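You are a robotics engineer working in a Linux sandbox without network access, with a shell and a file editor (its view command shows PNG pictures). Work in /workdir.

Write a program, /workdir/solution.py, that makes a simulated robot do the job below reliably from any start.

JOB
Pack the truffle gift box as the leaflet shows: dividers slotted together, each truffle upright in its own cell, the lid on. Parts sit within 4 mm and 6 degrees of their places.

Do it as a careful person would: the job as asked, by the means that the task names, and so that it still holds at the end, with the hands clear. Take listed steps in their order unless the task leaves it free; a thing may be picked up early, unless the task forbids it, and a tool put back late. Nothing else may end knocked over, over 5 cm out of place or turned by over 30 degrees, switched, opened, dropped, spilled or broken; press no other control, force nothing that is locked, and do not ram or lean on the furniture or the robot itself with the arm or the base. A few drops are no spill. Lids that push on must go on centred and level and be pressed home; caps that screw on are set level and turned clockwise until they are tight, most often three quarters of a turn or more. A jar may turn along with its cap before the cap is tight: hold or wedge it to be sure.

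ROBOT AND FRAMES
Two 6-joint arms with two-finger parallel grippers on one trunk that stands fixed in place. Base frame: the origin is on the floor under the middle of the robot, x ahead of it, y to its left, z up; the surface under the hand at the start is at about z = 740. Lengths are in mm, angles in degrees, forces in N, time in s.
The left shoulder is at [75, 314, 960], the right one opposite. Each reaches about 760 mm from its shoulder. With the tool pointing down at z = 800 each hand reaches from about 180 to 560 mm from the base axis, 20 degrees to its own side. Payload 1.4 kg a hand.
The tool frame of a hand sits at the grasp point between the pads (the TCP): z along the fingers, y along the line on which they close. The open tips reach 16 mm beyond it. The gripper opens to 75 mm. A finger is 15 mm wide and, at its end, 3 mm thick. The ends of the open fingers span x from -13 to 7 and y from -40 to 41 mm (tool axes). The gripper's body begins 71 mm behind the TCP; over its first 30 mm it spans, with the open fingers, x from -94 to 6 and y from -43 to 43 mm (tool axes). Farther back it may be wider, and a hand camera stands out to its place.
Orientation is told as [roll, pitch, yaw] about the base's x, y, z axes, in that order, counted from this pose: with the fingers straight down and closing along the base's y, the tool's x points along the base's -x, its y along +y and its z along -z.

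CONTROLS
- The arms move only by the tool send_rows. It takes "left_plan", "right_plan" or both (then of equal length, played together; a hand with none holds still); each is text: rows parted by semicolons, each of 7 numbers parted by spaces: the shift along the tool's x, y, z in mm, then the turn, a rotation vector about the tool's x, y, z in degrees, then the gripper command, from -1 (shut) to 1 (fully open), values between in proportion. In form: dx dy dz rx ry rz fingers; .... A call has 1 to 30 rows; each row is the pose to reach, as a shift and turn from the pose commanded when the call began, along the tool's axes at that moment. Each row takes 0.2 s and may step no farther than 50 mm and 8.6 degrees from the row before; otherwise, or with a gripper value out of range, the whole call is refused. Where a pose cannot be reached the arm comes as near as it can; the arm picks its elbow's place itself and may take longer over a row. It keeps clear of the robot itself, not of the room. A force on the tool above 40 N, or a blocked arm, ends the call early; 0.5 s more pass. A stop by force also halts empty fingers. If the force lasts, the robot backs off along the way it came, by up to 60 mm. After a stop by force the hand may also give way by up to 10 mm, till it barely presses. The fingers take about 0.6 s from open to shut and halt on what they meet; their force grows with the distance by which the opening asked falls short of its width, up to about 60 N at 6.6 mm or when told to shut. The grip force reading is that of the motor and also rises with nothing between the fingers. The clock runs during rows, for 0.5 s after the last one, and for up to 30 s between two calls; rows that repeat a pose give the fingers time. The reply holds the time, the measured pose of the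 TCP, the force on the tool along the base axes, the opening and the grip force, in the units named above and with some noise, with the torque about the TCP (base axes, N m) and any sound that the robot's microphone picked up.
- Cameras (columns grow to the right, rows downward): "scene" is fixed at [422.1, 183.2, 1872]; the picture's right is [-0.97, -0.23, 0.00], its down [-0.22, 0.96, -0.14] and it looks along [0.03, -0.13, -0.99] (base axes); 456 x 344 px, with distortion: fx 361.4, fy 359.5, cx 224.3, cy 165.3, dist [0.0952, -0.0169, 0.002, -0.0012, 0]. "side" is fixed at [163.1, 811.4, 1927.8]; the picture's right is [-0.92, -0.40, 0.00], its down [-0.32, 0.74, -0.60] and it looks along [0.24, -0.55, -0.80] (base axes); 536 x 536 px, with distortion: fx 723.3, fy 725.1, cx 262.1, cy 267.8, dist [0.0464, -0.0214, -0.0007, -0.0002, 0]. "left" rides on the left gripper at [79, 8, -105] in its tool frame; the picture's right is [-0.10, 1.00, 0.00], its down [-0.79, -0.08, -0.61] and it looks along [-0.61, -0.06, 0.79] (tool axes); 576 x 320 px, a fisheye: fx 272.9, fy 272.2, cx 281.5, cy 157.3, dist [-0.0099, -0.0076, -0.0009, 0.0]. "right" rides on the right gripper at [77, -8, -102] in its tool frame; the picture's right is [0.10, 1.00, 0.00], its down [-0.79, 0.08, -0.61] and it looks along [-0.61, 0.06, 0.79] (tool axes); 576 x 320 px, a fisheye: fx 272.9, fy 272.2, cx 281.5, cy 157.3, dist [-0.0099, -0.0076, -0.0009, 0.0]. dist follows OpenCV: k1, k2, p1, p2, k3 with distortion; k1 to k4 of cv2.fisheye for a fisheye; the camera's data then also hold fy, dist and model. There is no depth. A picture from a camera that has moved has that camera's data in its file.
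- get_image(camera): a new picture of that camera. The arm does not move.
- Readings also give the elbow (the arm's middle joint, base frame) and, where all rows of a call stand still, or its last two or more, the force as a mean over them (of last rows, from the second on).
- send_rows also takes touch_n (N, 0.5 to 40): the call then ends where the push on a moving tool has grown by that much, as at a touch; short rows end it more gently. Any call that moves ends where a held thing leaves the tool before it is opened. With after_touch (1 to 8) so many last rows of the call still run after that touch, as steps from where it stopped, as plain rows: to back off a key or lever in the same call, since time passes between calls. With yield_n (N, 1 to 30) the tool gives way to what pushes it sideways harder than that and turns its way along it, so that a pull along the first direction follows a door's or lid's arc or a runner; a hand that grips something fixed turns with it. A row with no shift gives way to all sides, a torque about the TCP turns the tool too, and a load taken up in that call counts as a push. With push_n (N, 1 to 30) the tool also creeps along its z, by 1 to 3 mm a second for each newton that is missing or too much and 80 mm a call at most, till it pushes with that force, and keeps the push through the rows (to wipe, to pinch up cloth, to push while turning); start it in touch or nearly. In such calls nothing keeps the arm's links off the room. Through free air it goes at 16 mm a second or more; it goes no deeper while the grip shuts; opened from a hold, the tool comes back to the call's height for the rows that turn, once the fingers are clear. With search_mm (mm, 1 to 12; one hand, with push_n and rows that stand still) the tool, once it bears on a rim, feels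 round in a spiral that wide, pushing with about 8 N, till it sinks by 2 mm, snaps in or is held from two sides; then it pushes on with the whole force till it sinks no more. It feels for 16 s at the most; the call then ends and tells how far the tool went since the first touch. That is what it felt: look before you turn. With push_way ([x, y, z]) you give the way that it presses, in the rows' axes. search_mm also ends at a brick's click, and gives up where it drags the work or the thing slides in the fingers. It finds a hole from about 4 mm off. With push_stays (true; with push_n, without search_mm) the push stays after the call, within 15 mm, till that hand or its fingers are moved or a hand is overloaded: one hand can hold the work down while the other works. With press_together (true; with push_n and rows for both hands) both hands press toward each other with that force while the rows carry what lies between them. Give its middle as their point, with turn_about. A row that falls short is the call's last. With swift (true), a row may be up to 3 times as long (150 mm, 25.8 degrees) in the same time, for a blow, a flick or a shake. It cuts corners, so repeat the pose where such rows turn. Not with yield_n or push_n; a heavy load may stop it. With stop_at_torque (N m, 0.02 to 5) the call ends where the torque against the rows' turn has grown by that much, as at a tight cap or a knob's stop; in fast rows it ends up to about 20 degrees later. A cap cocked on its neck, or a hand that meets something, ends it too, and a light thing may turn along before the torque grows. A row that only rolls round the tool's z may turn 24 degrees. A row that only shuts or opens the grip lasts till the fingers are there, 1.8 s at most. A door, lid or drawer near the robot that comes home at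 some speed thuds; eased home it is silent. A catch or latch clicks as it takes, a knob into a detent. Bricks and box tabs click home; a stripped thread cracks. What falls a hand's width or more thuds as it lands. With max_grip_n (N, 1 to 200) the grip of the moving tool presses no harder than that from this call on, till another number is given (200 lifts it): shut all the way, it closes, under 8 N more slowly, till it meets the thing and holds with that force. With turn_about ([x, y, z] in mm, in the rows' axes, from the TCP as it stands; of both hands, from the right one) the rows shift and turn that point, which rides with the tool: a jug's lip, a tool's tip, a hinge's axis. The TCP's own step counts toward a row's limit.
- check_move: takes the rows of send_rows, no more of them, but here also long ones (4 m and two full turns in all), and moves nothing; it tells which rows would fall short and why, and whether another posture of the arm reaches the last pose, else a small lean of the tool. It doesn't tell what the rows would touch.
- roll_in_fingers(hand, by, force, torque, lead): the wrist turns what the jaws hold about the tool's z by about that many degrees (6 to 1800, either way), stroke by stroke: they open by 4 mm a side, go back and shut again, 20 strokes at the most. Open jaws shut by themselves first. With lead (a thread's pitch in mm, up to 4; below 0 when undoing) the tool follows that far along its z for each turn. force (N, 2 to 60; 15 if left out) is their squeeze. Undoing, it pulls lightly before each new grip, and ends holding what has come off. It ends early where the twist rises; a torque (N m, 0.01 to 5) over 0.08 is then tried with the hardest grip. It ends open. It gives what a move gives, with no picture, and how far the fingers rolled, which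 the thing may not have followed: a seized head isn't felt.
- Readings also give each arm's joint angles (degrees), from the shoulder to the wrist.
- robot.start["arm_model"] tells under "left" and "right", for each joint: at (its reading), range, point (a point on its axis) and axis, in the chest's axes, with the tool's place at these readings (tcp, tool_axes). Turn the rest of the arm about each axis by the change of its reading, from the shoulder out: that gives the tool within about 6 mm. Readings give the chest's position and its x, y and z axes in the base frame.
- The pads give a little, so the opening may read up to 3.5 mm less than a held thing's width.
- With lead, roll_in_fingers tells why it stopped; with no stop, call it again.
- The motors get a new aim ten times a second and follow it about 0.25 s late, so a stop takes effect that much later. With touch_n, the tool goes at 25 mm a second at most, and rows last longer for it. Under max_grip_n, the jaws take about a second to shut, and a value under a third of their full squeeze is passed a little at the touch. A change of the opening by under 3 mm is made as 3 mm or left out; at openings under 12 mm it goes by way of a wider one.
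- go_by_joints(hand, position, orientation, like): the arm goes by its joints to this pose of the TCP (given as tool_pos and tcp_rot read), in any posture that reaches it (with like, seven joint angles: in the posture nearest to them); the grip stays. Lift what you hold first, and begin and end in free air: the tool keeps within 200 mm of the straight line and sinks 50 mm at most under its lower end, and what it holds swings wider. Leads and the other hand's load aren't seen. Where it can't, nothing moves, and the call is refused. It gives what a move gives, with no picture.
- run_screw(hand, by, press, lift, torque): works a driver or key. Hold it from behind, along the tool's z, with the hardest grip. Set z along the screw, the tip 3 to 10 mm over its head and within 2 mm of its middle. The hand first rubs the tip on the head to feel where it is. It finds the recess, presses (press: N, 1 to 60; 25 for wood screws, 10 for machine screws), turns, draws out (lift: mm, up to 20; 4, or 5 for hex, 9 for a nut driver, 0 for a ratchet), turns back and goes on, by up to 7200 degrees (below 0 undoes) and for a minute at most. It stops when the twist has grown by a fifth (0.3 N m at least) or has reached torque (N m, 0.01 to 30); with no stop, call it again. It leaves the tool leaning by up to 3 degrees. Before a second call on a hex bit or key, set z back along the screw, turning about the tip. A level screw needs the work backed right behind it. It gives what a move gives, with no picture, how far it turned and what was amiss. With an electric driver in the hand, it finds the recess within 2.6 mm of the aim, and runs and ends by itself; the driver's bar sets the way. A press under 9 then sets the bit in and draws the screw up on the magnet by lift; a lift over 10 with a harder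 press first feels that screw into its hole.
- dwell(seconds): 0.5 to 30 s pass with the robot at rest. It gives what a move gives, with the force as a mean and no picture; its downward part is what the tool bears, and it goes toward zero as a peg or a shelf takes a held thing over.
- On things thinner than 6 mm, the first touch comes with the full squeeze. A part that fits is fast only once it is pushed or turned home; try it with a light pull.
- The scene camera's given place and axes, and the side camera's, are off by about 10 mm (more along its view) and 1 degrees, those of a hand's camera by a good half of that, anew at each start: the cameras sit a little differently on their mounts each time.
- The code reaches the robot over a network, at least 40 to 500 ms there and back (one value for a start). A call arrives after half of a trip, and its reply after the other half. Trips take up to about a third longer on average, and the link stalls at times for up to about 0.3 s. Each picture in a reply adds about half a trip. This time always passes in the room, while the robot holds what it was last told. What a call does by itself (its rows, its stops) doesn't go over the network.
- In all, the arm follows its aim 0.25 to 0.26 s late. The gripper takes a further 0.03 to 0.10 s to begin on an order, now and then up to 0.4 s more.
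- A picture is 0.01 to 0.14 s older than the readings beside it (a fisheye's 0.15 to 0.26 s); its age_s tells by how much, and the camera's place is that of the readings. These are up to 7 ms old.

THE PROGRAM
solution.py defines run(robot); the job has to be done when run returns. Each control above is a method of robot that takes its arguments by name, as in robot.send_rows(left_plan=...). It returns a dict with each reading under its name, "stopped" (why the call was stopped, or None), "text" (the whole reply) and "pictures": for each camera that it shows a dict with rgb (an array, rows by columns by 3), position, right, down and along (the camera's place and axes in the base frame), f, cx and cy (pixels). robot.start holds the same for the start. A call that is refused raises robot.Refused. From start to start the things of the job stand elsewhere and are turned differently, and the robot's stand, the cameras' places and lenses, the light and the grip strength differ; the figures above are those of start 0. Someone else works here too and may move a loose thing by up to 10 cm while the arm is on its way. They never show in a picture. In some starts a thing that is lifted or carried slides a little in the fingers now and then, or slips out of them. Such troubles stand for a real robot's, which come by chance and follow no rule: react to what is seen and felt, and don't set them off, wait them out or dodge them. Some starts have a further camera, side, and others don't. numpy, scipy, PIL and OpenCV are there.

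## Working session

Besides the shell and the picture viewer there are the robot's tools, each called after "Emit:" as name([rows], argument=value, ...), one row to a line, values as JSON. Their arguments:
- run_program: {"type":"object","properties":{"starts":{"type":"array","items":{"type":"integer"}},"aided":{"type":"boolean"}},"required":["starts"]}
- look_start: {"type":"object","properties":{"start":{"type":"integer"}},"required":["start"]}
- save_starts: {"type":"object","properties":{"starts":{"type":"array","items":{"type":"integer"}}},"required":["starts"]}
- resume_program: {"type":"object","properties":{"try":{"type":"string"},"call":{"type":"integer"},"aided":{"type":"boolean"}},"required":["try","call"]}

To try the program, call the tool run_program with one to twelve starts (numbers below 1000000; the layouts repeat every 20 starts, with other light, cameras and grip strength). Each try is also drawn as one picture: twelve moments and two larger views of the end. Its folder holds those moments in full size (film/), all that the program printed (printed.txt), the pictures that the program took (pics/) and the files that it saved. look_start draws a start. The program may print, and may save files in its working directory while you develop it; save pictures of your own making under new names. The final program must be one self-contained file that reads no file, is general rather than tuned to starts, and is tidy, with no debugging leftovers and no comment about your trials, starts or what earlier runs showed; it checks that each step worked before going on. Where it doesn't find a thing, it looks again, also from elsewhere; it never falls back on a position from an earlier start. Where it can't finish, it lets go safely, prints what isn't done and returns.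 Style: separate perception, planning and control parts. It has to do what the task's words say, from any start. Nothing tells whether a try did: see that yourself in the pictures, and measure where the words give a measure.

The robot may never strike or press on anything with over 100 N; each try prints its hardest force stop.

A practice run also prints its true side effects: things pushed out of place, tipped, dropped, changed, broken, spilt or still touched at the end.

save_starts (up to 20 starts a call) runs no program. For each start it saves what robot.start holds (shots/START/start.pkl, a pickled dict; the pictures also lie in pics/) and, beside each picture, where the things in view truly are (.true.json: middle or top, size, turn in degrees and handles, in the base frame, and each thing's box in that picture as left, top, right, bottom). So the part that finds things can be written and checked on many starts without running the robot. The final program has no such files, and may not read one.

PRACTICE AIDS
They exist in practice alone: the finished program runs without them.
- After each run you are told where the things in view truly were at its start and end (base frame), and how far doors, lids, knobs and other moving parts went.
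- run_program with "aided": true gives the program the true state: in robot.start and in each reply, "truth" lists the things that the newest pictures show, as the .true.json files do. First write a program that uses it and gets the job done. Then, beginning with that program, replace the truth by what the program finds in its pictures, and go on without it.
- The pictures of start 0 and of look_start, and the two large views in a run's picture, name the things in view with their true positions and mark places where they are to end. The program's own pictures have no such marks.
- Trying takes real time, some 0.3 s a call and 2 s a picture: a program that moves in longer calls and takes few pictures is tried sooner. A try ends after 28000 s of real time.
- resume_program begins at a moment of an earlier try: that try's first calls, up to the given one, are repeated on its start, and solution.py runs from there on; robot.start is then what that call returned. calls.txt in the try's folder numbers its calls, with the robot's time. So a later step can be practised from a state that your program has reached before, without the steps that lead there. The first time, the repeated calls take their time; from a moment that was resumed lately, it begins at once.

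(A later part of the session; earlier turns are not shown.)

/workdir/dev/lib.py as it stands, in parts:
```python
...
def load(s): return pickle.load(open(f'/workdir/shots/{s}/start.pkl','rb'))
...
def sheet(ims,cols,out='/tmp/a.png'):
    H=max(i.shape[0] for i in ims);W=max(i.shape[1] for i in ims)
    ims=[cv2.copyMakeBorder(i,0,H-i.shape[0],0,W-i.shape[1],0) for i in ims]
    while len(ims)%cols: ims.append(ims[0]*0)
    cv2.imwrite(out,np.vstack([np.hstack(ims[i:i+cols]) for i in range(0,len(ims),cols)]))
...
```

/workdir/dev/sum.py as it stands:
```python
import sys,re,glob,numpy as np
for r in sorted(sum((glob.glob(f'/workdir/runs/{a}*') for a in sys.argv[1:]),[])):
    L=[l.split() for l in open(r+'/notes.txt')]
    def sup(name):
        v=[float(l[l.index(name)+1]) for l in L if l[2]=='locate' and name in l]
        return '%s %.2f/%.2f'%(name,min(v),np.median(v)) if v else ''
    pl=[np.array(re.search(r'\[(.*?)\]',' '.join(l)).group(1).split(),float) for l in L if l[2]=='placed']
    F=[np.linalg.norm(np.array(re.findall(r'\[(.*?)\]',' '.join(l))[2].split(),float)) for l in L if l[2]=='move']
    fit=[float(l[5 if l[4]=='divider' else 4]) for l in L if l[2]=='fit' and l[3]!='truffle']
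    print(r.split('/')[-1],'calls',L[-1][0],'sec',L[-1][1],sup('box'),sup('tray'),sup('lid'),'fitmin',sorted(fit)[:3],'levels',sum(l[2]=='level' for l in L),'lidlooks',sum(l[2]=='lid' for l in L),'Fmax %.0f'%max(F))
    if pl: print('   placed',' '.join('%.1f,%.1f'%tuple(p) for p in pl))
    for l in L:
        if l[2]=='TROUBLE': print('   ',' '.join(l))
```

```bash
cd /workdir; python dev/sum.py 035 | cut -c1-250; grep -n " step \| TROUBLE\| survey \| strays\| inspect\| centred" runs/035_start1015/notes.txt | cut -c1-330
```

```text
035_start1001 calls 539 sec 1298 box 0.73/0.88 tray 0.85/0.99 lid 0.88/0.92 fitmin [0.35, 0.36, 0.36] levels 5 lidlooks 12 Fmax 19
   placed 1.6,2.0 0.7,0.6 -0.9,-0.6 -1.9,-0.5 0.9,0.1 -0.7,-0.5 -0.5,0.2 -1.7,1.0 0.4,0.1 -1.1,0.1 0.4,-0.5 -0.7,0.8
035_start1002 calls 602 sec 1205 box 0.77/0.88 tray 0.80/0.98 lid 0.88/0.91 fitmin [0.23, 0.23, 0.26] levels 5 lidlooks 9 Fmax 20
   placed -1.0,0.4 -1.4,0.9 -0.6,0.4 0.9,1.9 1.1,-0.6 0.3,-0.7 -1.0,-0.7 0.2,0.2 -0.6,0.5 -0.2,-0.1 -0.4,-0.1 -2.7,0.9
035_start1003 calls 531 sec 1131 box 0.72/0.87 tray 0.73/0.98 lid 0.92/0.94 fitmin [0.15, 0.16, 0.18] levels 5 lidlooks 4 Fmax 18
   placed 0.2,0.8 0.7,1.4 -0.5,-0.1 -1.3,-0.1 0.3,-0.0 -1.4,-0.3 -0.4,-0.3 -1.9,0.7 -0.6,-0.6 -0.7,1.1 0.6,-0.2 -1.2,1.2
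035_start1008 calls 597 sec 1421 box 0.59/0.81 tray 0.88/0.95 lid 0.93/0.95 fitmin [0.16, 0.16, 0.18] levels 5 lidlooks 4 Fmax 22
   placed -0.2,-0.6 -1.6,0.6 -0.2,0.0 2.4,2.0 0.6,-0.2 -0.3,0.1 -2.0,0.9 3.2,-2.2 -0.5,0.1 -0.1,0.3 -1.1,-0.7 -0.1,0.2
035_start1015 calls 679 sec 1554 box 0.67/0.88 tray 0.84/0.96 lid 0.88/0.94 fitmin [0.24, 0.24, 0.24] levels 5 lidlooks 4 Fmax 20
   placed -0.5,-0.5 -0.9,1.1 1.2,-0.1 1.4,1.4 0.8,0.5 0.3,-0.8 -0.6,0.4 0.1,0.3 -0.6,-0.9 0.1,-0.5 -0.5,0.9 -1.1,0.2
    304 646 TROUBLE place a carob truffle can't find a carob
    331 721 TROUBLE place a carob truffle can't find a carob
    358 796 TROUBLE place a carob truffle can't find a carob
    410 923 TROUBLE place a carob truffle can't find a carob
    630 1416 TROUBLE check the truffles a truffle is missing from its cell
2:   0    0 step wake the right arm
9:   8   11 step wake the left arm
16:  16   23 step find the box, the lid and the trays
18:  17   30 step calibrate the left arm
42:  36   70 step calibrate the right arm
54:  43   86 step place a long divider
465:  50  111 survey [('lon', 653, 346, 748), ('lon', 692, 346, 748), ('coc', 520, 261, 748), ('ras', 581, 375, 748), ('ras', 580, 317, 748), ('ras', 581, 260, 748), ('coc', 523, 434, 748), ('ras', 583, 433, 748), ('coc', 521, 318, 748), ('coc', 522, 376, 748), ('car', 463, 436, 748), ('car', 462, 377, 748)]
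523:  96  212 step place a long divider
567: 131  283 step place a short divider
609: 138  298 survey [('sho', 521, -275, 748), ('sho', 486, -275, 748), ('sho', 451, -275, 748)]
651: 171  363 step place a short divider
700: 209  444 step place a short divider
743: 243  522 step place a carob truffle
779: 265  567 step place a carob truffle
820: 290  614 step place a carob truffle
828: 297  627 survey []
1099: 304  646 survey [('ras', 456, 370, 748), ('ras', 452, 254, 748), ('coc', 392, 256, 748), ('ras', 454, 312, 748), ('coc', 396, 373, 748), ('coc', 394, 314, 748), ('ras', 458, 428, 748), ('coc', 398, 431, 748)]
1100: 304  646 TROUBLE place a carob truffle can't find a carob
1138: 318  689 strays [('car', 458, -50, 745), ('car', 452, 78, 745)] 0
1363: 324  706 survey [('ras', 456, 370, 748), ('ras', 452, 254, 748), ('coc', 392, 256, 748), ('ras', 454, 312, 748), ('coc', 394, 314, 748), ('ras', 458, 428, 748), ('coc', 396, 372, 748), ('coc', 398, 430, 748)]
1371: 331  721 survey []
1372: 331  721 TROUBLE place a carob truffle can't find a carob
1410: 345  760 strays [('car', 458, -49, 745), ('car', 452, 78, 745)] 0
1629: 351  779 survey [('ras', 455, 370, 748), ('ras', 452, 254, 748), ('coc', 396, 372, 748), ('coc', 392, 256, 748), ('ras', 453, 312, 748), ('coc', 393, 314, 748), ('ras', 458, 428, 748), ('coc', 398, 430, 748)]
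1637: 358  796 survey []
1638: 358  796 TROUBLE place a carob truffle can't find a carob
1676: 372  835 strays [('car', 458, -49, 745), ('car', 452, 78, 745)] 0
1923: 378  854 survey [('ras', 456, 370, 748), ('ras', 452, 254, 748), ('coc', 392, 256, 748), ('ras', 454, 312, 748), ('coc', 396, 372, 748), ('ras', 458, 428, 748), ('coc', 393, 314, 748), ('coc', 398, 430, 748), ('car', 333, 316, 748)]
1953: 396  892 step place a carob truffle
1961: 403  904 survey []
2225: 410  923 survey [('ras', 456, 370, 748), ('ras', 452, 254, 748), ('coc', 392, 256, 748), ('ras', 454, 312, 748), ('ras', 458, 428, 748), ('coc', 396, 372, 748), ('coc', 394, 314, 748), ('coc', 398, 430, 748)]
2226: 410  923 TROUBLE place a carob truffle can't find a carob
2264: 424  964 strays [('car', 458, -49, 745), ('car', 452, 78, 745), ('car', 376, -52, 745)] 0
2527: 430  984 survey [('ras', 455, 369, 748), ('ras', 451, 254, 748), ('ras', 453, 311, 748), ('coc', 391, 256, 748), ('coc', 395, 371, 748), ('coc', 393, 313, 748), ('ras', 458, 427, 748), ('coc', 398, 429, 748), ('car', 331, 258, 748)]
2557: 448 1021 step place a coconut truffle
2597: 472 1069 step place a coconut truffle
2631: 492 1113 step place a coconut truffle
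2661: 510 1156 step place a coconut truffle
2694: 529 1195 step place a raspberry truffle
2731: 551 1240 step place a raspberry truffle
2767: 572 1288 step place a raspberry truffle
2803: 594 1338 step place a raspberry truffle
2844: 619 1389 step push the left tray back
2855: 626 1406 step push the right tray back
2857: 626 1406 step check the truffles
2888: 630 1416 inspect -0.2,+0.1 -1.6,-0.8 None -1.1,+1.6 +1.0,+0.6 +0.3,-0.5 -0.3,-0.7 -0.0,+0.2 +0.1,-1.2 +0.6,-0.6 -1.2,-0.2 -0.5,-1.2
2889: 630 1416 TROUBLE check the truffles a truffle is missing from its cell
3204: 644 1465 strays [('car', 459, -49, 745), ('car', 452, 78, 745), ('car', 371, 74, 745), ('coc', 417, -52, 745), ('coc', 411, 75, 745), ('coc', 456, -7, 745), ('coc', 371, 31, 745), ('ras', 414, -9, 745), ('ras', 413, 32, 745), ('ras', 455, 36, 745), ('ras', 372, -10, 745), ('car', 376, -53, 745)] 0
3233: 648 1482 inspect -0.2,+0.3 -1.7,-0.9 -0.1,+1.3 -1.5,+1.7 +1.2,+0.5 +0.4,-0.4 -0.2,-0.6 +0.1,+0.1 +0.2,-1.1 +0.7,-0.7 -1.1,-0.2 -1.4,-1.0
3235: 648 1482 step put the lid on
```

View /workdir/runs/035_start1015/film.png

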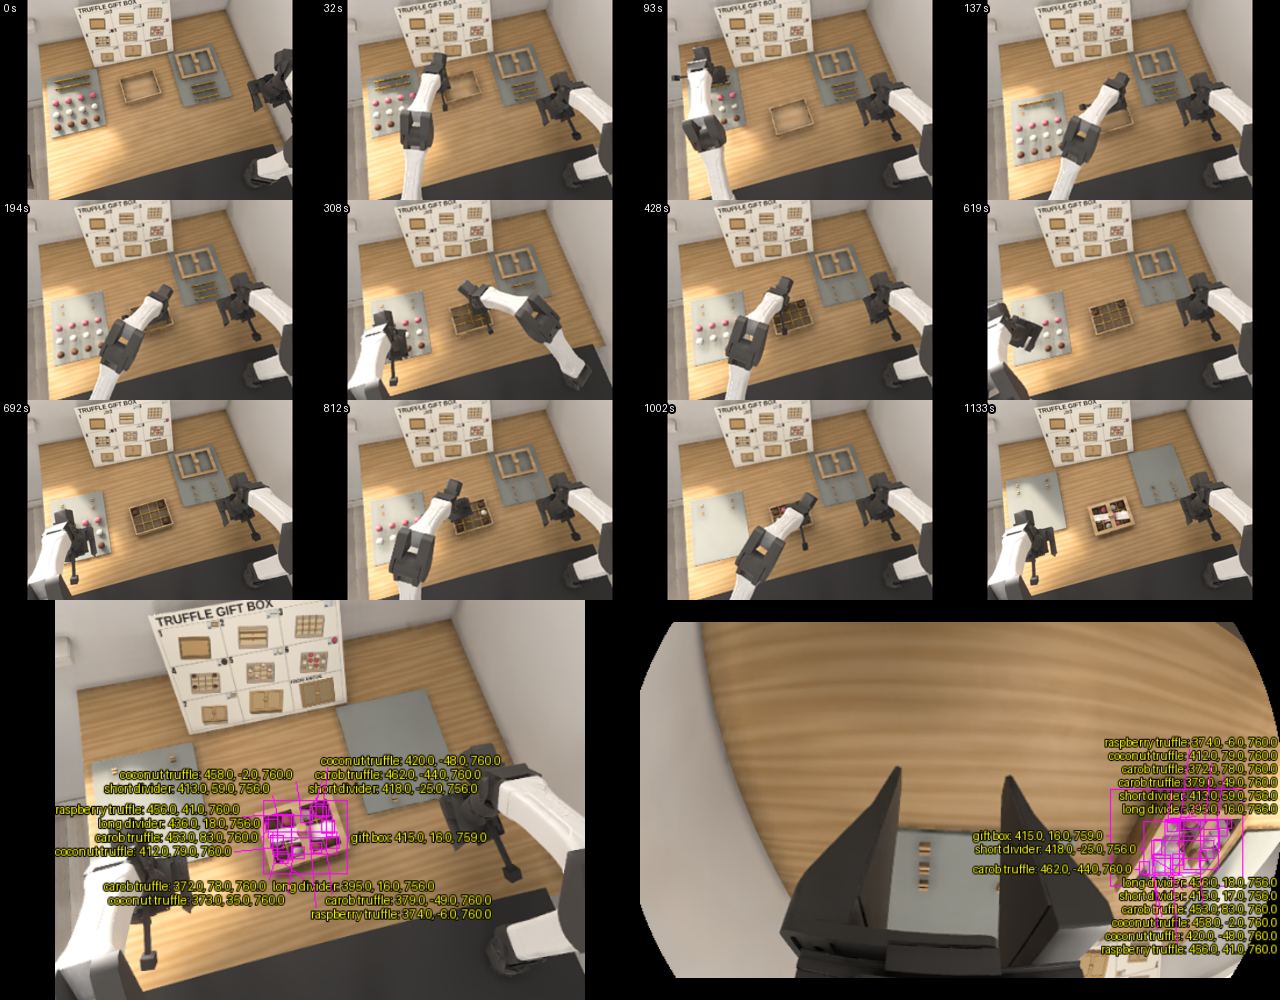

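```bash
cd /workdir; cat src/50_survey.py; sed -n 829,1099p runs/035_start1015/notes.txt | awk '{print $3,$4}' | sort | uniq -c
```

```text
FLAVOURS = ("carob", "coconut", "raspberry")
GRID_STEP = 2.5

# Colours against the trays' grey, as the logarithms of red over green, blue over green, and green.
MATERIALS = {"carob": (0.3, -0.18, -0.7), "coconut": (0.03, -0.05, 0.1), "raspberry": (0.6, 0.16, -0.5),
             "cup": (0.15, -0.13, -1.4), "pale wood": (0.17, -0.26, -0.3), "wood": (0.25, -0.45, -0.4),
             "gold": (0.25, -1.0, -0.5)}
CUP = list(MATERIALS).index("cup")


def directions(count):
    """Unit vectors, spread evenly all round."""
    z = 1 - (2 * np.arange(count) + 1) / count
    angles = np.arange(count) * np.pi * (3 - np.sqrt(5))
    return np.stack([np.sqrt(1 - z * z) * np.cos(angles), np.sqrt(1 - z * z) * np.sin(angles), z], 1)


ALL_ROUND = directions(400)


def level_grid(half_length, half_width, z):
    steps = [np.arange(-half, half, GRID_STEP) for half in (half_length, half_width)]
    return np.stack(np.meshgrid(*steps, [z]), -1)[:, :, 0]


def within(points, size, margin=0.0):
    return np.all(np.abs(points[..., :2]) < size[:2] + margin, -1)


def tray_grid(margin):
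    """Points on a tray and on the table round it, in the tray's frame."""
    grid = level_grid(*TRAY_SIZE[:2] + margin, 0.0)
    grid[within(grid, TRAY_SIZE), 2] = TRAY_SIZE[2]
    return grid


def clear_of(points, site, other, size, margin):
    """Of these points in the site's frame, those that lie outside the other site."""
    return points[~within(apply(inverse(other.pose) @ site.pose, points), size, margin)]


def tray_colour(view):
    colours, shown = view.sample(tray_grid(-5)[::4, ::4])
    return np.median(colours[shown], 0) if shown.sum() > 20 else view.grey


def materials(view, points):
    """For each point, 1 for the material that its colour is nearest to; all 0 where it doesn't show."""
    colours, shown = view.sample(points)
    red, green, blue = np.moveaxis(np.log(colours / view.grey + 0.03), -1, 0)
    away = np.stack([red - green, blue - green, green], -1)[..., None, :] - list(MATERIALS.values())
    return np.eye(len(MATERIALS))[np.linalg.norm(away * (1, 1, 0.12), axis=-1).argmin(-1)] * shown[..., None]


def flavour(site, views, truffle):
    """A truffle's kind by its colour; None if mostly something else shows there. Cups often look like carob."""
    points, votes = apply(truffle.place, Truffle.CENTRE) + TRUFFLE_RADIUS * ALL_ROUND, 0.0
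    for view in views:
        eye = view.pose[:3, 3]
        facing = (unit(eye - points) * ALL_ROUND).sum(1)
        votes += (facing * (facing > 0.35) * ~site.hides(points, eye, truffle)) @ materials(view, points)
    best = (votes[:len(FLAVOURS)] * (0.4, 1, 1)).argmax()
    note("flavour", FLAVOURS[best], float(votes[:CUP + 1].sum() / max(votes.sum(), 1)), votes)
    return FLAVOURS[best] if votes[:CUP + 1].sum() > 0.5 * votes.sum() and votes[best] > 8 else None


def add_truffle(site, views, place, spread, least):
    """Adds a truffle to the site's list if one shows near this place, with at least that share of its outline.

    It is taken to stand, unless a toppled one fits clearly better.
    """
    truffle = Thing("truffle", TRUFFLE, place)
    support = site.fit(truffle, views, (spread, spread, 1))
    truffle.kind = flavour(site, views, truffle)
    if not truffle.kind:
        return False
    trials = [Thing(truffle.kind, shape, truffle.place) for shape in TOPPLED if support < 0.92]
    supports = [support] + [site.fit(trial, views) - 0.05 for trial in trials]
    note("stance", float(support), float(max(supports[1:], default=0) + 0.05))
    if max(supports) > least:
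        site.things.append([truffle, *trials][np.argmax(supports)])
    return max(supports) > least


def find_truffles(site, views, feet, least):
    """Adds to the site's list the truffles that stand or lie on any of these points."""
    total, count = 0.0, 0.0
    for view in views:
        eye, T = view.pose[:3, 3], inverse(view.pose)
        points, tangents = (part[..., 3:-2, :] for part in Truffle.rims(feet + Truffle.CENTRE, eye, 18))
        at, normals = view.outline(apply(T, points), rotate(T, tangents))
        crowns = feet + Truffle.CENTRE + (0, 0, 8)
        shown = view.shows(at) & ~site.hides(crowns, eye)[:, None]
        total += (view.edge_response(at, normals, False, 2) * shown).mean(-1) * ~materials(view, crowns)[:, CUP + 1:].any(1)
        count += shown.mean(-1)
    scores = total / np.maximum(count, min(1.6, 0.7 * len(views)))
    for _ in range(30):
        best = scores.argmax()
        if scores[best] < 0.3:
            break
        note("peak", float(scores[best]), feet[best])
        found = add_truffle(site, views, pose(feet[best]), 2, least)
        scores[np.linalg.norm(feet - feet[best], axis=1) < TRUFFLE_RADIUS * (1.7 if found else 0.7)] = 0


def survey_tray(tray, views, box, lid):
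    """Lists the dividers and the truffles on the tray and next to it."""
    find_dividers(tray, views)
    feet = clear_of(clear_of(tray_grid(40).reshape(-1, 3), tray, box, BOX_SIZE, 5), tray, lid, LID_SIZE, 5)
    for card in tray.things:
        feet = feet[~within(apply(inverse(card.place), feet), np.array([card.shape.half + 5, TRUFFLE_RADIUS - 2]))]
    find_truffles(tray, views, feet, 0.55)


def survey_box(box, views, trays):
    """Lists anew the truffles in the box's cells, on top of them, and on the table round the box."""
    box.things = [thing for thing in box.things if thing not in box.truffles or any(in_cell(thing, cell) for cell in CELLS)]
    feet = level_grid(*BOX_SIZE[:2] + (170, 110), 0.0).reshape(-1, 3)
    for site, size, margin in [(box, BOX_SIZE, 10)] + [(tray, TRAY_SIZE, 0) for tray in trays]:
        feet = clear_of(feet, box, site, size, margin)
    find_truffles(box, views, np.vstack([feet, level_grid(*BOX_SIZE[:2] - 15, RIB_TOP).reshape(-1, 3)]), 0.72)
    for cell in CELLS:
        check_cell(box, views, cell)


def in_cell(thing, cell):
    return thing.kind in FLAVOURS and np.linalg.norm(thing.place[:3, 3] - cell[:3, 3]) < 12


def check_cell(box, views, cell):
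    """Lists anew what is in the cell. A truffle that was stood there is taken to be upright still."""
    known = next((thing for thing in box.things if in_cell(thing, cell)), None)
    if known and known.shape is TRUFFLE and box.fit(known, views, (3, 3, 1)) > 0.3 and flavour(box, views, known):
        return
    box.things = [thing for thing in box.things if thing is not known]
    add_truffle(box, views, cell, 3, 0.3)


def find_seated(box, views, kind, place):
    """Adds a divider to the box's list if it shows at its place there."""
    thing = Thing(kind, SEATED[kind], place)
    if box.fit(thing, views, (0.5, 1, 0.5)) > 0.5:
        box.things.append(thing)


def find_dividers(tray, views):
    grid = tray_grid(0)
    column = grid[:, :, None] + np.outer((3, 7, 11, 15, 19), (0, 0, 1))
    gold, count = 0.0, 0.0
    for view in views:
        colours, shown = view.sample(column)
        share = np.clip((yellowness(colours) - yellowness(tray_colour(view)) - 0.06) / 0.12, 0, 1)
        gold += (share * shown).mean(-1)
        count += shown.mean(-1)
    gold = (gold / np.maximum(count, 0.8)).astype(np.float32)
    yaws = np.arange(0, 180, 3.0)
    half = int(SHORT_DIVIDER.half / GRID_STEP)
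    bar = np.zeros((2 * half + 1,) * 2, np.float32)
    bar[half] = 1 / len(bar)
    bars = [cv2.warpAffine(bar, cv2.getRotationMatrix2D((half, half), -yaw, 1), bar.shape) for yaw in yaws]
    for _ in range(8):
        scores = np.array([cv2.filter2D(gold, -1, bar, borderType=cv2.BORDER_CONSTANT) for bar in bars])
        k, row, column = np.unravel_index(scores.argmax(), scores.shape)
        if scores[k, row, column] < 0.33:
            break
        place = flat_pose(*grid[row, column], yaws[k])
        along, across = np.moveaxis(apply(inverse(place), grid)[..., :2], -1, 0)
        strip = (np.abs(across) < 4) & (np.abs(along) < 125) & (gold > 0.6 * scores[k, row, column])
        first, last = np.percentile(along[strip], (2, 98))
        gold[(np.abs(across) < 25) & (np.abs(along) < 125)] = 0
        kind, shape = ("long divider", LONG_DIVIDER) if last - first > 127 else ("short divider", SHORT_DIVIDER)
        thing = Thing(kind, shape, place @ shift((first + last) / 2))
        note("bar", float(scores[k, row, column]), place[:3, 3], yaws[k], float(last - first))
        if last - first > 90 and tray.fit(thing, views, (5, 1.5, 1)) > 0.25:
            tray.things.append(thing)
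    144 fit coconut
     72 fit raspberry
     12 fit truffle
      1 flavour carob
      7 flavour coconut
      4 flavour raspberry
      3 locate left
      3 move left
      1 move right
      1 peak 0.30
      2 peak 0.34
      1 peak 0.50
      1 peak 0.51
      1 peak 0.53
      1 peak 0.55
      1 peak 0.57
      1 peak 0.61
      1 peak 0.62
      1 peak 0.64
      1 peak 0.65
      1 stance 0.35
      2 stance 0.45
      1 stance 0.86
      1 stance 0.89
      2 stance 0.90
      1 stance 0.91
      2 stance 0.92
      1 stance 0.95
      1 survey [('ras',
```

```bash
cd /workdir; cat dev/lib.py | head -60; sed -n 60,164p src/30_view.py
```

```text
import glob,pickle,json,sys
_src=''.join(open(f).read() for f in sorted(glob.glob('/workdir/src/*.py')))
open('/tmp/_all.py','w').write(_src)
exec(compile(_src,'/tmp/_all.py','exec'))
np.set_printoptions(precision=2,suppress=True,linewidth=170)
def load(s): return pickle.load(open(f'/workdir/shots/{s}/start.pkl','rb'))
def from_rpy(a): return Rotation.from_euler('xyz',a,degrees=True).as_matrix()@FINGERS_DOWN
def read_pose(d,h): return pose(d[h+'_tool_pos'],from_rpy(d[h+'_tcp_rot']))
def draw(view,pts,sc=2,cols=None,crop=None):
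    im=cv2.resize(view.rgb[...,::-1],None,fx=sc,fy=sc,interpolation=cv2.INTER_CUBIC)
    if not isinstance(pts,list): pts=[pts]
    for k,P in enumerate(pts):
        c=(cols or [(0,255,0),(255,0,255),(255,255,0),(0,0,255),(255,0,0)])[k%5]
        for u in view.pixels(P):
            x,y=np.rint((u+.5)*sc-.5).astype(int)
            if 0<=x<im.shape[1] and 0<=y<im.shape[0]: im[y:y+1+(sc>2),x:x+1+(sc>2)]=c
    if view.fisheye: im=im[::-1,::-1].copy()
    if crop: im=im[int(crop[1]*sc):int(crop[3]*sc),int(crop[0]*sc):int(crop[2]*sc)]
    return im
def sheet(ims,cols,out='/tmp/a.png'):
    H=max(i.shape[0] for i in ims);W=max(i.shape[1] for i in ims)
    ims=[cv2.copyMakeBorder(i,0,H-i.shape[0],0,W-i.shape[1],0) for i in ims]
    while len(ims)%cols: ims.append(ims[0]*0)
    cv2.imwrite(out,np.vstack([np.hstack(ims[i:i+cols]) for i in range(0,len(ims),cols)]))
class ShapeFit(Fit):
    """place(x)-> list of Edges in camera frames; for identification only"""
    def __init__(s,views,place,spread):
        Fit.__init__(s,[(v,e,None) for v,e in zip(views,place(np.zeros(len(spread))))],spread);s.place=place;s.views=views
    def _outlines(s,x,stride=1): return [v.outline(e.points,e.tangents) for v,e in zip(s.views,s.place(x))]
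    def _jacobian(s,at,normals):
        return np.stack([((np.vstack([v.pixels(e.points) for v,e in zip(s.views,s.place(s.x+0.01*d))])-at)*normals).sum(1)/0.01 for d in np.eye(len(s.x))],1)
NOM={'left':pose([79,7.8,-105],rot([-28.37,-31.35,91.73])),'right':pose([79,-7.8,-104.2],rot([-30.53,-27.72,81.08]))}
def note(*a,**k): pass
KIND={'gift box':BOX,'long divider':LONG_DIVIDER,'short divider':SHORT_DIVIDER}
def true_things(log):
    """all things ever listed, by rounded position (for static scenes)"""
    out={}
    for e in log:
        for t in e['truth'] or []:
            out[(t['name'],tuple(t['centre']))]=t
    return list(out.values())
def true_part(t):
    n=t['name'];sh=KIND.get(n) or (TRUFFLE if 'truffle' in n else LID if 'lid' in n else None)
    return sh and (sh,flat_pose(*t['centre'][:2],t['foot_top_z'][0],t['yaw']))
def logged_view(e):
    v=View(e['pic']);st=e['state'][e['cam']]
    for hull in hand_hulls(e['read'][e['cam']+'_gripper_width']): v.hide(apply(inverse(st['mount']),hull),3)
    v.pose=st['pose']@st['mount'];return v
def show_fit(fit,sc=1.5):
    ims={}
    for (view,_,_),(at,_),shown,good in zip(fit.sights,fit._outlines(fit.x),fit.shown,fit.matched):
        im=ims.setdefault(id(view.rgb),cv2.resize(view.rgb[...,::-1],None,fx=sc,fy=sc,interpolation=cv2.INTER_CUBIC))
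        for u,g in zip(at[shown],good[shown]):
            x,y=np.rint((u+.5)*sc-.5).astype(int);im[y:y+2,x:x+2]=(0,255,0) if g else (0,0,255)
    return [i[::-1,::-1] for i in ims.values()]
def restore(path,robot=None):
    class U(pickle.Unpickler):
        def persistent_load(s,k): return robot if k=='robot' else {} if k=='reply' else globals()[k]
    return U(open(path,'rb')).load()[1]
def site_of(L):
    def golden(self):
        """The same view with gold card bright and all else dark."""
        gold = goldness(cv2.GaussianBlur(self.image, (0, 0), 0.5))
        return self._shaded(np.clip(DULL + 1200 * (gold - np.median(gold[self.free > 0])), DULL, 230))

    def suited_to(self, shape):
        return self.tinted if shape is TRAY else self.golden if isinstance(shape, Divider) else self

    def _distort(self, x, y):
        k = self.dist
        r2 = x * x + y * y
        if self.fisheye:
            gain = 1 + r2 * (k[0] + r2 * (k[1] + r2 * (k[2] + r2 * k[3])))
            return x * gain, y * gain
        r2 = np.minimum(r2, 1.5)
        gain = 1 + r2 * (k[0] + r2 * (k[1] + r2 * k[4]))
        return (x * gain + 2 * k[2] * x * y + k[3] * (r2 + 2 * x * x),
                y * gain + k[2] * (r2 + 2 * y * y) + 2 * k[3] * x * y)

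    def pixels(self, points):
        x, y, z = points[..., 0], points[..., 1], points[..., 2]
        if self.fisheye:
            r = np.maximum(np.hypot(x, y), 1e-6)
            scale = np.minimum(np.arctan2(r, z), 1.6) / r
        else:
            scale = 1 / np.maximum(z, 1.0)
        return np.stack(self._distort(x * scale, y * scale), -1) * self.focal + self.centre

    def outline(self, points, tangents):
        """The pixels of edge points and the edges' normals in the picture."""
        at = self.pixels(points)
        along = unit(self.pixels(points + 0.5 * tangents) - at)
        return at, np.stack([-along[..., 1], along[..., 0]], -1)

    def _indices(self, at):
        return (np.clip(np.rint(at[..., 1]).astype(int), 0, self.height - 1),
                np.clip(np.rint(at[..., 0]).astype(int), 0, self.width - 1))

    def shows(self, at):
        return self.free[self._indices(at)] > 0

    def hide(self, corners, margin):
        """Leaves the convex hull of these points out of all later searches."""
        hull = cv2.convexHull(np.rint(self.pixels(corners)).astype(np.int32))
        cv2.fillConvexPoly(self.free, hull, 0)
        cv2.polylines(self.free, [hull], True, 0, 2 * margin + 1)
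        self._responses = {}

    def colours(self, at):
        count = at.size // 2
        rows = np.resize(at.astype(np.float32), (count // 256 + 1, 256, 2))
        found = cv2.remap(self.image, rows, None, cv2.INTER_LINEAR, borderMode=cv2.BORDER_REPLICATE)
        return found.reshape(-1, 3)[:count].reshape(at.shape[:-1] + (3,))

    def sample(self, points):
        """The colours at points of the frame that the view is posed in, and whether they show."""
        at = self.pixels(apply(inverse(self.pose), points))
        return self.colours(at), self.shows(at)

    def edge_response(self, at, normals, signed, blur):
        """How clearly an edge with this normal passes within some pixels of each place, 0 to 1."""
        if blur not in self._responses:
            self._responses[blur] = self._response_maps(blur)
        maps, rows, columns = self._responses[blur], *self._indices(at)
        if blur > 3:
            rows, columns = rows // 2, columns // 2
        bins = np.rint(np.arctan2(normals[..., 1], normals[..., 0]) * self.BINS / (2 * np.pi)).astype(int)
        reverse = maps[(bins + self.BINS // 2) % self.BINS, rows, columns]
        return np.maximum(maps[bins % self.BINS, rows, columns], np.where(signed, 0.3, 1.0) * reverse)

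    def _response_maps(self, blur):
        if 0 not in self._responses:
            smooth = cv2.GaussianBlur(self.image, (0, 0), 0.7)
            level = cv2.GaussianBlur(smooth.mean(2), (0, 0), 2)[..., None] + 25
            gx = cv2.Sobel(smooth, -1, 1, 0, scale=1 / 8) / level
            gy = cv2.Sobel(smooth, -1, 0, 1, scale=1 / 8) / level
            xx, xy, yy = (gx * gx).sum(2), (gx * gy).sum(2), (gy * gy).sum(2)
            strength = (xx + yy) / (xx + yy + 0.045 ** 2) * self.free
            direction = 0.5 * np.arctan2(2 * xy, xx - yy)
            direction += np.pi * (gx.sum(2) * np.cos(direction) + gy.sum(2) * np.sin(direction) < 0)
            angles = np.arange(self.BINS, dtype=np.float32) * np.float32(2 * np.pi / self.BINS)
            self._responses[0] = strength * np.exp(16 * (np.cos(direction - angles[:, None, None]) - 1))
        maps = self._responses[0]
        if blur > 3:
            quarters = [maps[:, i:i + self.height - 1:2, j:j + self.width - 1:2] for i in (0, 1) for j in (0, 1)]
            maps, blur = np.pad(np.maximum.reduce(quarters), ((0, 0), (0, 1), (0, 1))), blur // 2
        disc = cv2.getStructuringElement(cv2.MORPH_ELLIPSE, (2 * (blur // 2) + 1,) * 2)
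        return np.array([cv2.GaussianBlur(cv2.dilate(m, disc), (0, 0), 0.6 * blur) for m in maps])

    def edges_near(self, at, normals, signed, reach, count=4):
        """The offsets along the normals and the strengths of the clearest edges within reach."""
        steps = np.arange(-reach - 1.5, reach + 1.6, 0.5)
        line = at[:, None] + steps[:, None] * normals[:, None]
        along = np.stack([normals[:, 1], -normals[:, 0]], -1)[:, None]
        profile = sum(self.colours(line + d * along) for d in (-1.5, -0.5, 0.5, 1.5)) / 4
        rise = profile[:, 4:] + profile[:, 3:-1] - profile[:, 1:-3] - profile[:, :-4]
        slope = np.linalg.norm(rise, axis=2) / (3 * (profile.mean((1, 2))[:, None] + 25))
        before, here, after = slope[:, :-2], slope[:, 1:-1], slope[:, 2:]
        peak = (here > before) & (here >= after) & self.shows(line[:, 3:-3])
        peak &= ~signed[:, None] | (rise[:, 1:-1] @ (0.45, 0.45, 0.1) > 0)
        offsets = steps[3:-3] + 0.25 * (after - before) / np.maximum(2 * here - before - after, 1e-9)
        strength = np.where(peak, here, 0.0)
        best = np.argsort(-strength, 1)[:, :count]
        strength = np.take_along_axis(strength, best, 1)
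        return np.where(strength > 0, np.take_along_axis(offsets, best, 1), 0.0), strength
```

```bash
cd /workdir; sed -n 60,90p dev/lib.py; sed -n 1,60p src/30_view.py; cat > /tmp/t.py <<'EOF'
exec(open('/workdir/dev/lib.py').read())
L=pickle.load(open('runs/035_start1015/log.pkl','rb'))
es=[e for e in L if 44<=e['n']<=50 or 298<=e['n']<=304]
print([(e['n'],e['cam']) for e in es])
sheet([cv2.resize(e['pic']['rgb'][::-1,::-1,::-1],None,fx=1.25,fy=1.25) for e in es],2)
EOF
python /tmp/t.py
```

```text
def site_of(L):
    s=Site(L['shape'],globals()[L['shape']]); s.pose=L['pose']; s.things=[Thing(k,globals()[n],T) for k,n,T in L['things']]; return s
class StubArm:
    def __init__(s,e): s.hand=e['cam']; s.pose=e['state'][s.hand]['pose']; s.opening=e['read'][s.hand+'_gripper_width']; s.load=None
    def correct(s,c): s.pose=displaced(s.pose,c)
def stub_eye(e):
    eye=Eye.__new__(Eye); eye.arm=StubArm(e); eye.mount=e['state'][e['cam']]['mount']; eye.picture=lambda:View(e['pic'])
    for sh,T in held_of(e.get('look',{'held':[]})): eye.arm.load=Thing('x',sh,None); eye.arm.load.held=T
    return eye
def held_of(L): return [(globals()[n],T) for n,T in L['held']]
MAT=TRAY
def looks(r,cam='left'):
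    L=pickle.load(open(f'/workdir/runs/{r}/log.pkl','rb'))
    return [e for e in L if e['cam']==cam and e.get('look') and e['look']['result'] is not None]
def posed(e,grey=None):
    v=logged_view(e); v.pose=e['look']['result']
    if grey is not None: v.grey=grey
    return v
def grey_of(E): return tray_colour(posed(next(e for e in E if e['look']['shape']=='TRAY' or e['look']['shape']=='MAT')))
def tell(site): return [(t.kind[:3],*(site.pose@t.place)[:3,3].round().astype(int).tolist())+(() if t.shape is TRUFFLE else ('az%d'%np.degrees(np.arctan2(*(site.pose[:3,:3]@t.shape.axis)[1::-1])),'t%d'%np.degrees(np.arccos(t.shape.axis[2])))) for t in site.truffles]
PAL=np.array([(40,70,140),(255,255,255),(180,80,255),(200,0,0),(120,200,120),(60,160,60),(0,220,220)],np.uint8)
def patch_ims(site,view,t,S=100):
    c,eye=apply(t.place,Truffle.CENTRE),view.pose[:3,3]; tw=unit(eye-c); ac=unit(np.cross((0,0,1),tw)); up=np.cross(tw,ac)
    g=np.linspace(-24,24,S); P=c+g[None,:,None]*ac-g[:,None,None]*up
    col,sh=view.sample(P); m=materials(view,P); lab=PAL[m.argmax(-1)]*m.any(-1)[...,None]
    im=np.clip(col[...,::-1]*1.5,0,255).astype(np.uint8).copy(); lab=lab.astype(np.uint8)
    e=t.shape.outline(apply(inverse(t.place),eye)).moved(t.place).points; e=eye+(e-eye)*(np.linalg.norm(eye-c)/((eye-e)@tw))[:,None]
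    for p in e:
        x,y=int(round(((p-c)@ac+24)/48*(S-1))),int(round((24-(p-c)@up)/48*(S-1)))
        if 0<=x<S and 0<=y<S: im[y,x]=(0,255,0)
    return [im,lab]


# ======================================================================
# Perception
# ======================================================================

DULL = 100.0


def warmth(colours):
    """Near 0 for grey things, about 0.2 for wood, more for gold card."""
    return (colours[..., 0] - colours[..., 2]) / (colours.sum(-1) + 30)


def yellowness(colours):
    """Below 0 for pink, near 0 for grey, about 0.12 for wood and 0.25 for gold card."""
    return (colours[..., 1] - colours[..., 2]) / (colours.sum(-1) + 30)


def goldness(colours):
    """About 0.1 more for gold card than for wood or grey, even where it glares."""
    return colours @ (-1, 2, -1) / (colours.sum(-1) + 80)


class View:
    """One picture with its lens; points are given in the camera's frame."""

    BINS = 24

    def __init__(self, picture):
        self.rgb = np.asarray(picture["rgb"])
        self.height, self.width = self.rgb.shape[:2]
        self.focal = np.array([picture["f"], picture.get("fy", picture["f"])])
        self.centre = np.array([picture["cx"], picture["cy"]])
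        self.dist = np.concatenate([np.asarray(picture.get("dist", []), float), np.zeros(5)])
        self.fisheye = picture.get("model") == "fisheye"
        axes = np.array([picture["right"], picture["down"], picture["along"]]).T
        self.pose = pose(picture["position"], Rotation.from_matrix(axes).as_matrix())
        self.image = cv2.GaussianBlur(self.rgb.astype(np.float32), (0, 0), 0.6)
        self.free = np.zeros(self.rgb.shape[:2], np.uint8)
        self.free[3:-3, 3:-3] = 1
        if self.fisheye:
            rows, columns = np.mgrid[:self.height, :self.width]
            self.free[np.hypot(columns - self.centre[0], rows - self.centre[1]) > 1.02 * self.focal[0]] = 0
        self.grey = np.full(3, 125.0)
        self._responses = {}

    def _shaded(self, levels):
        view = copy.copy(self)
        view.image, view._responses = np.repeat(levels[..., None], 3, 2).astype(np.float32), {}
        return view

    @cached_property
    def tinted(self):
        """The same view with grey things bright, and wood and glare dark, whatever the light."""
        glare = np.maximum(self.image[..., 0] - 205, 0)
        return self._shaded(np.clip(170 - 450 * warmth(self.image) - 1.5 * glare, 20, 230))

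    @cached_property
    def golden(self):
[(46, 'left'), (48, 'left'), (50, 'left'), (300, 'left'), (302, 'left'), (304, 'left')]
```

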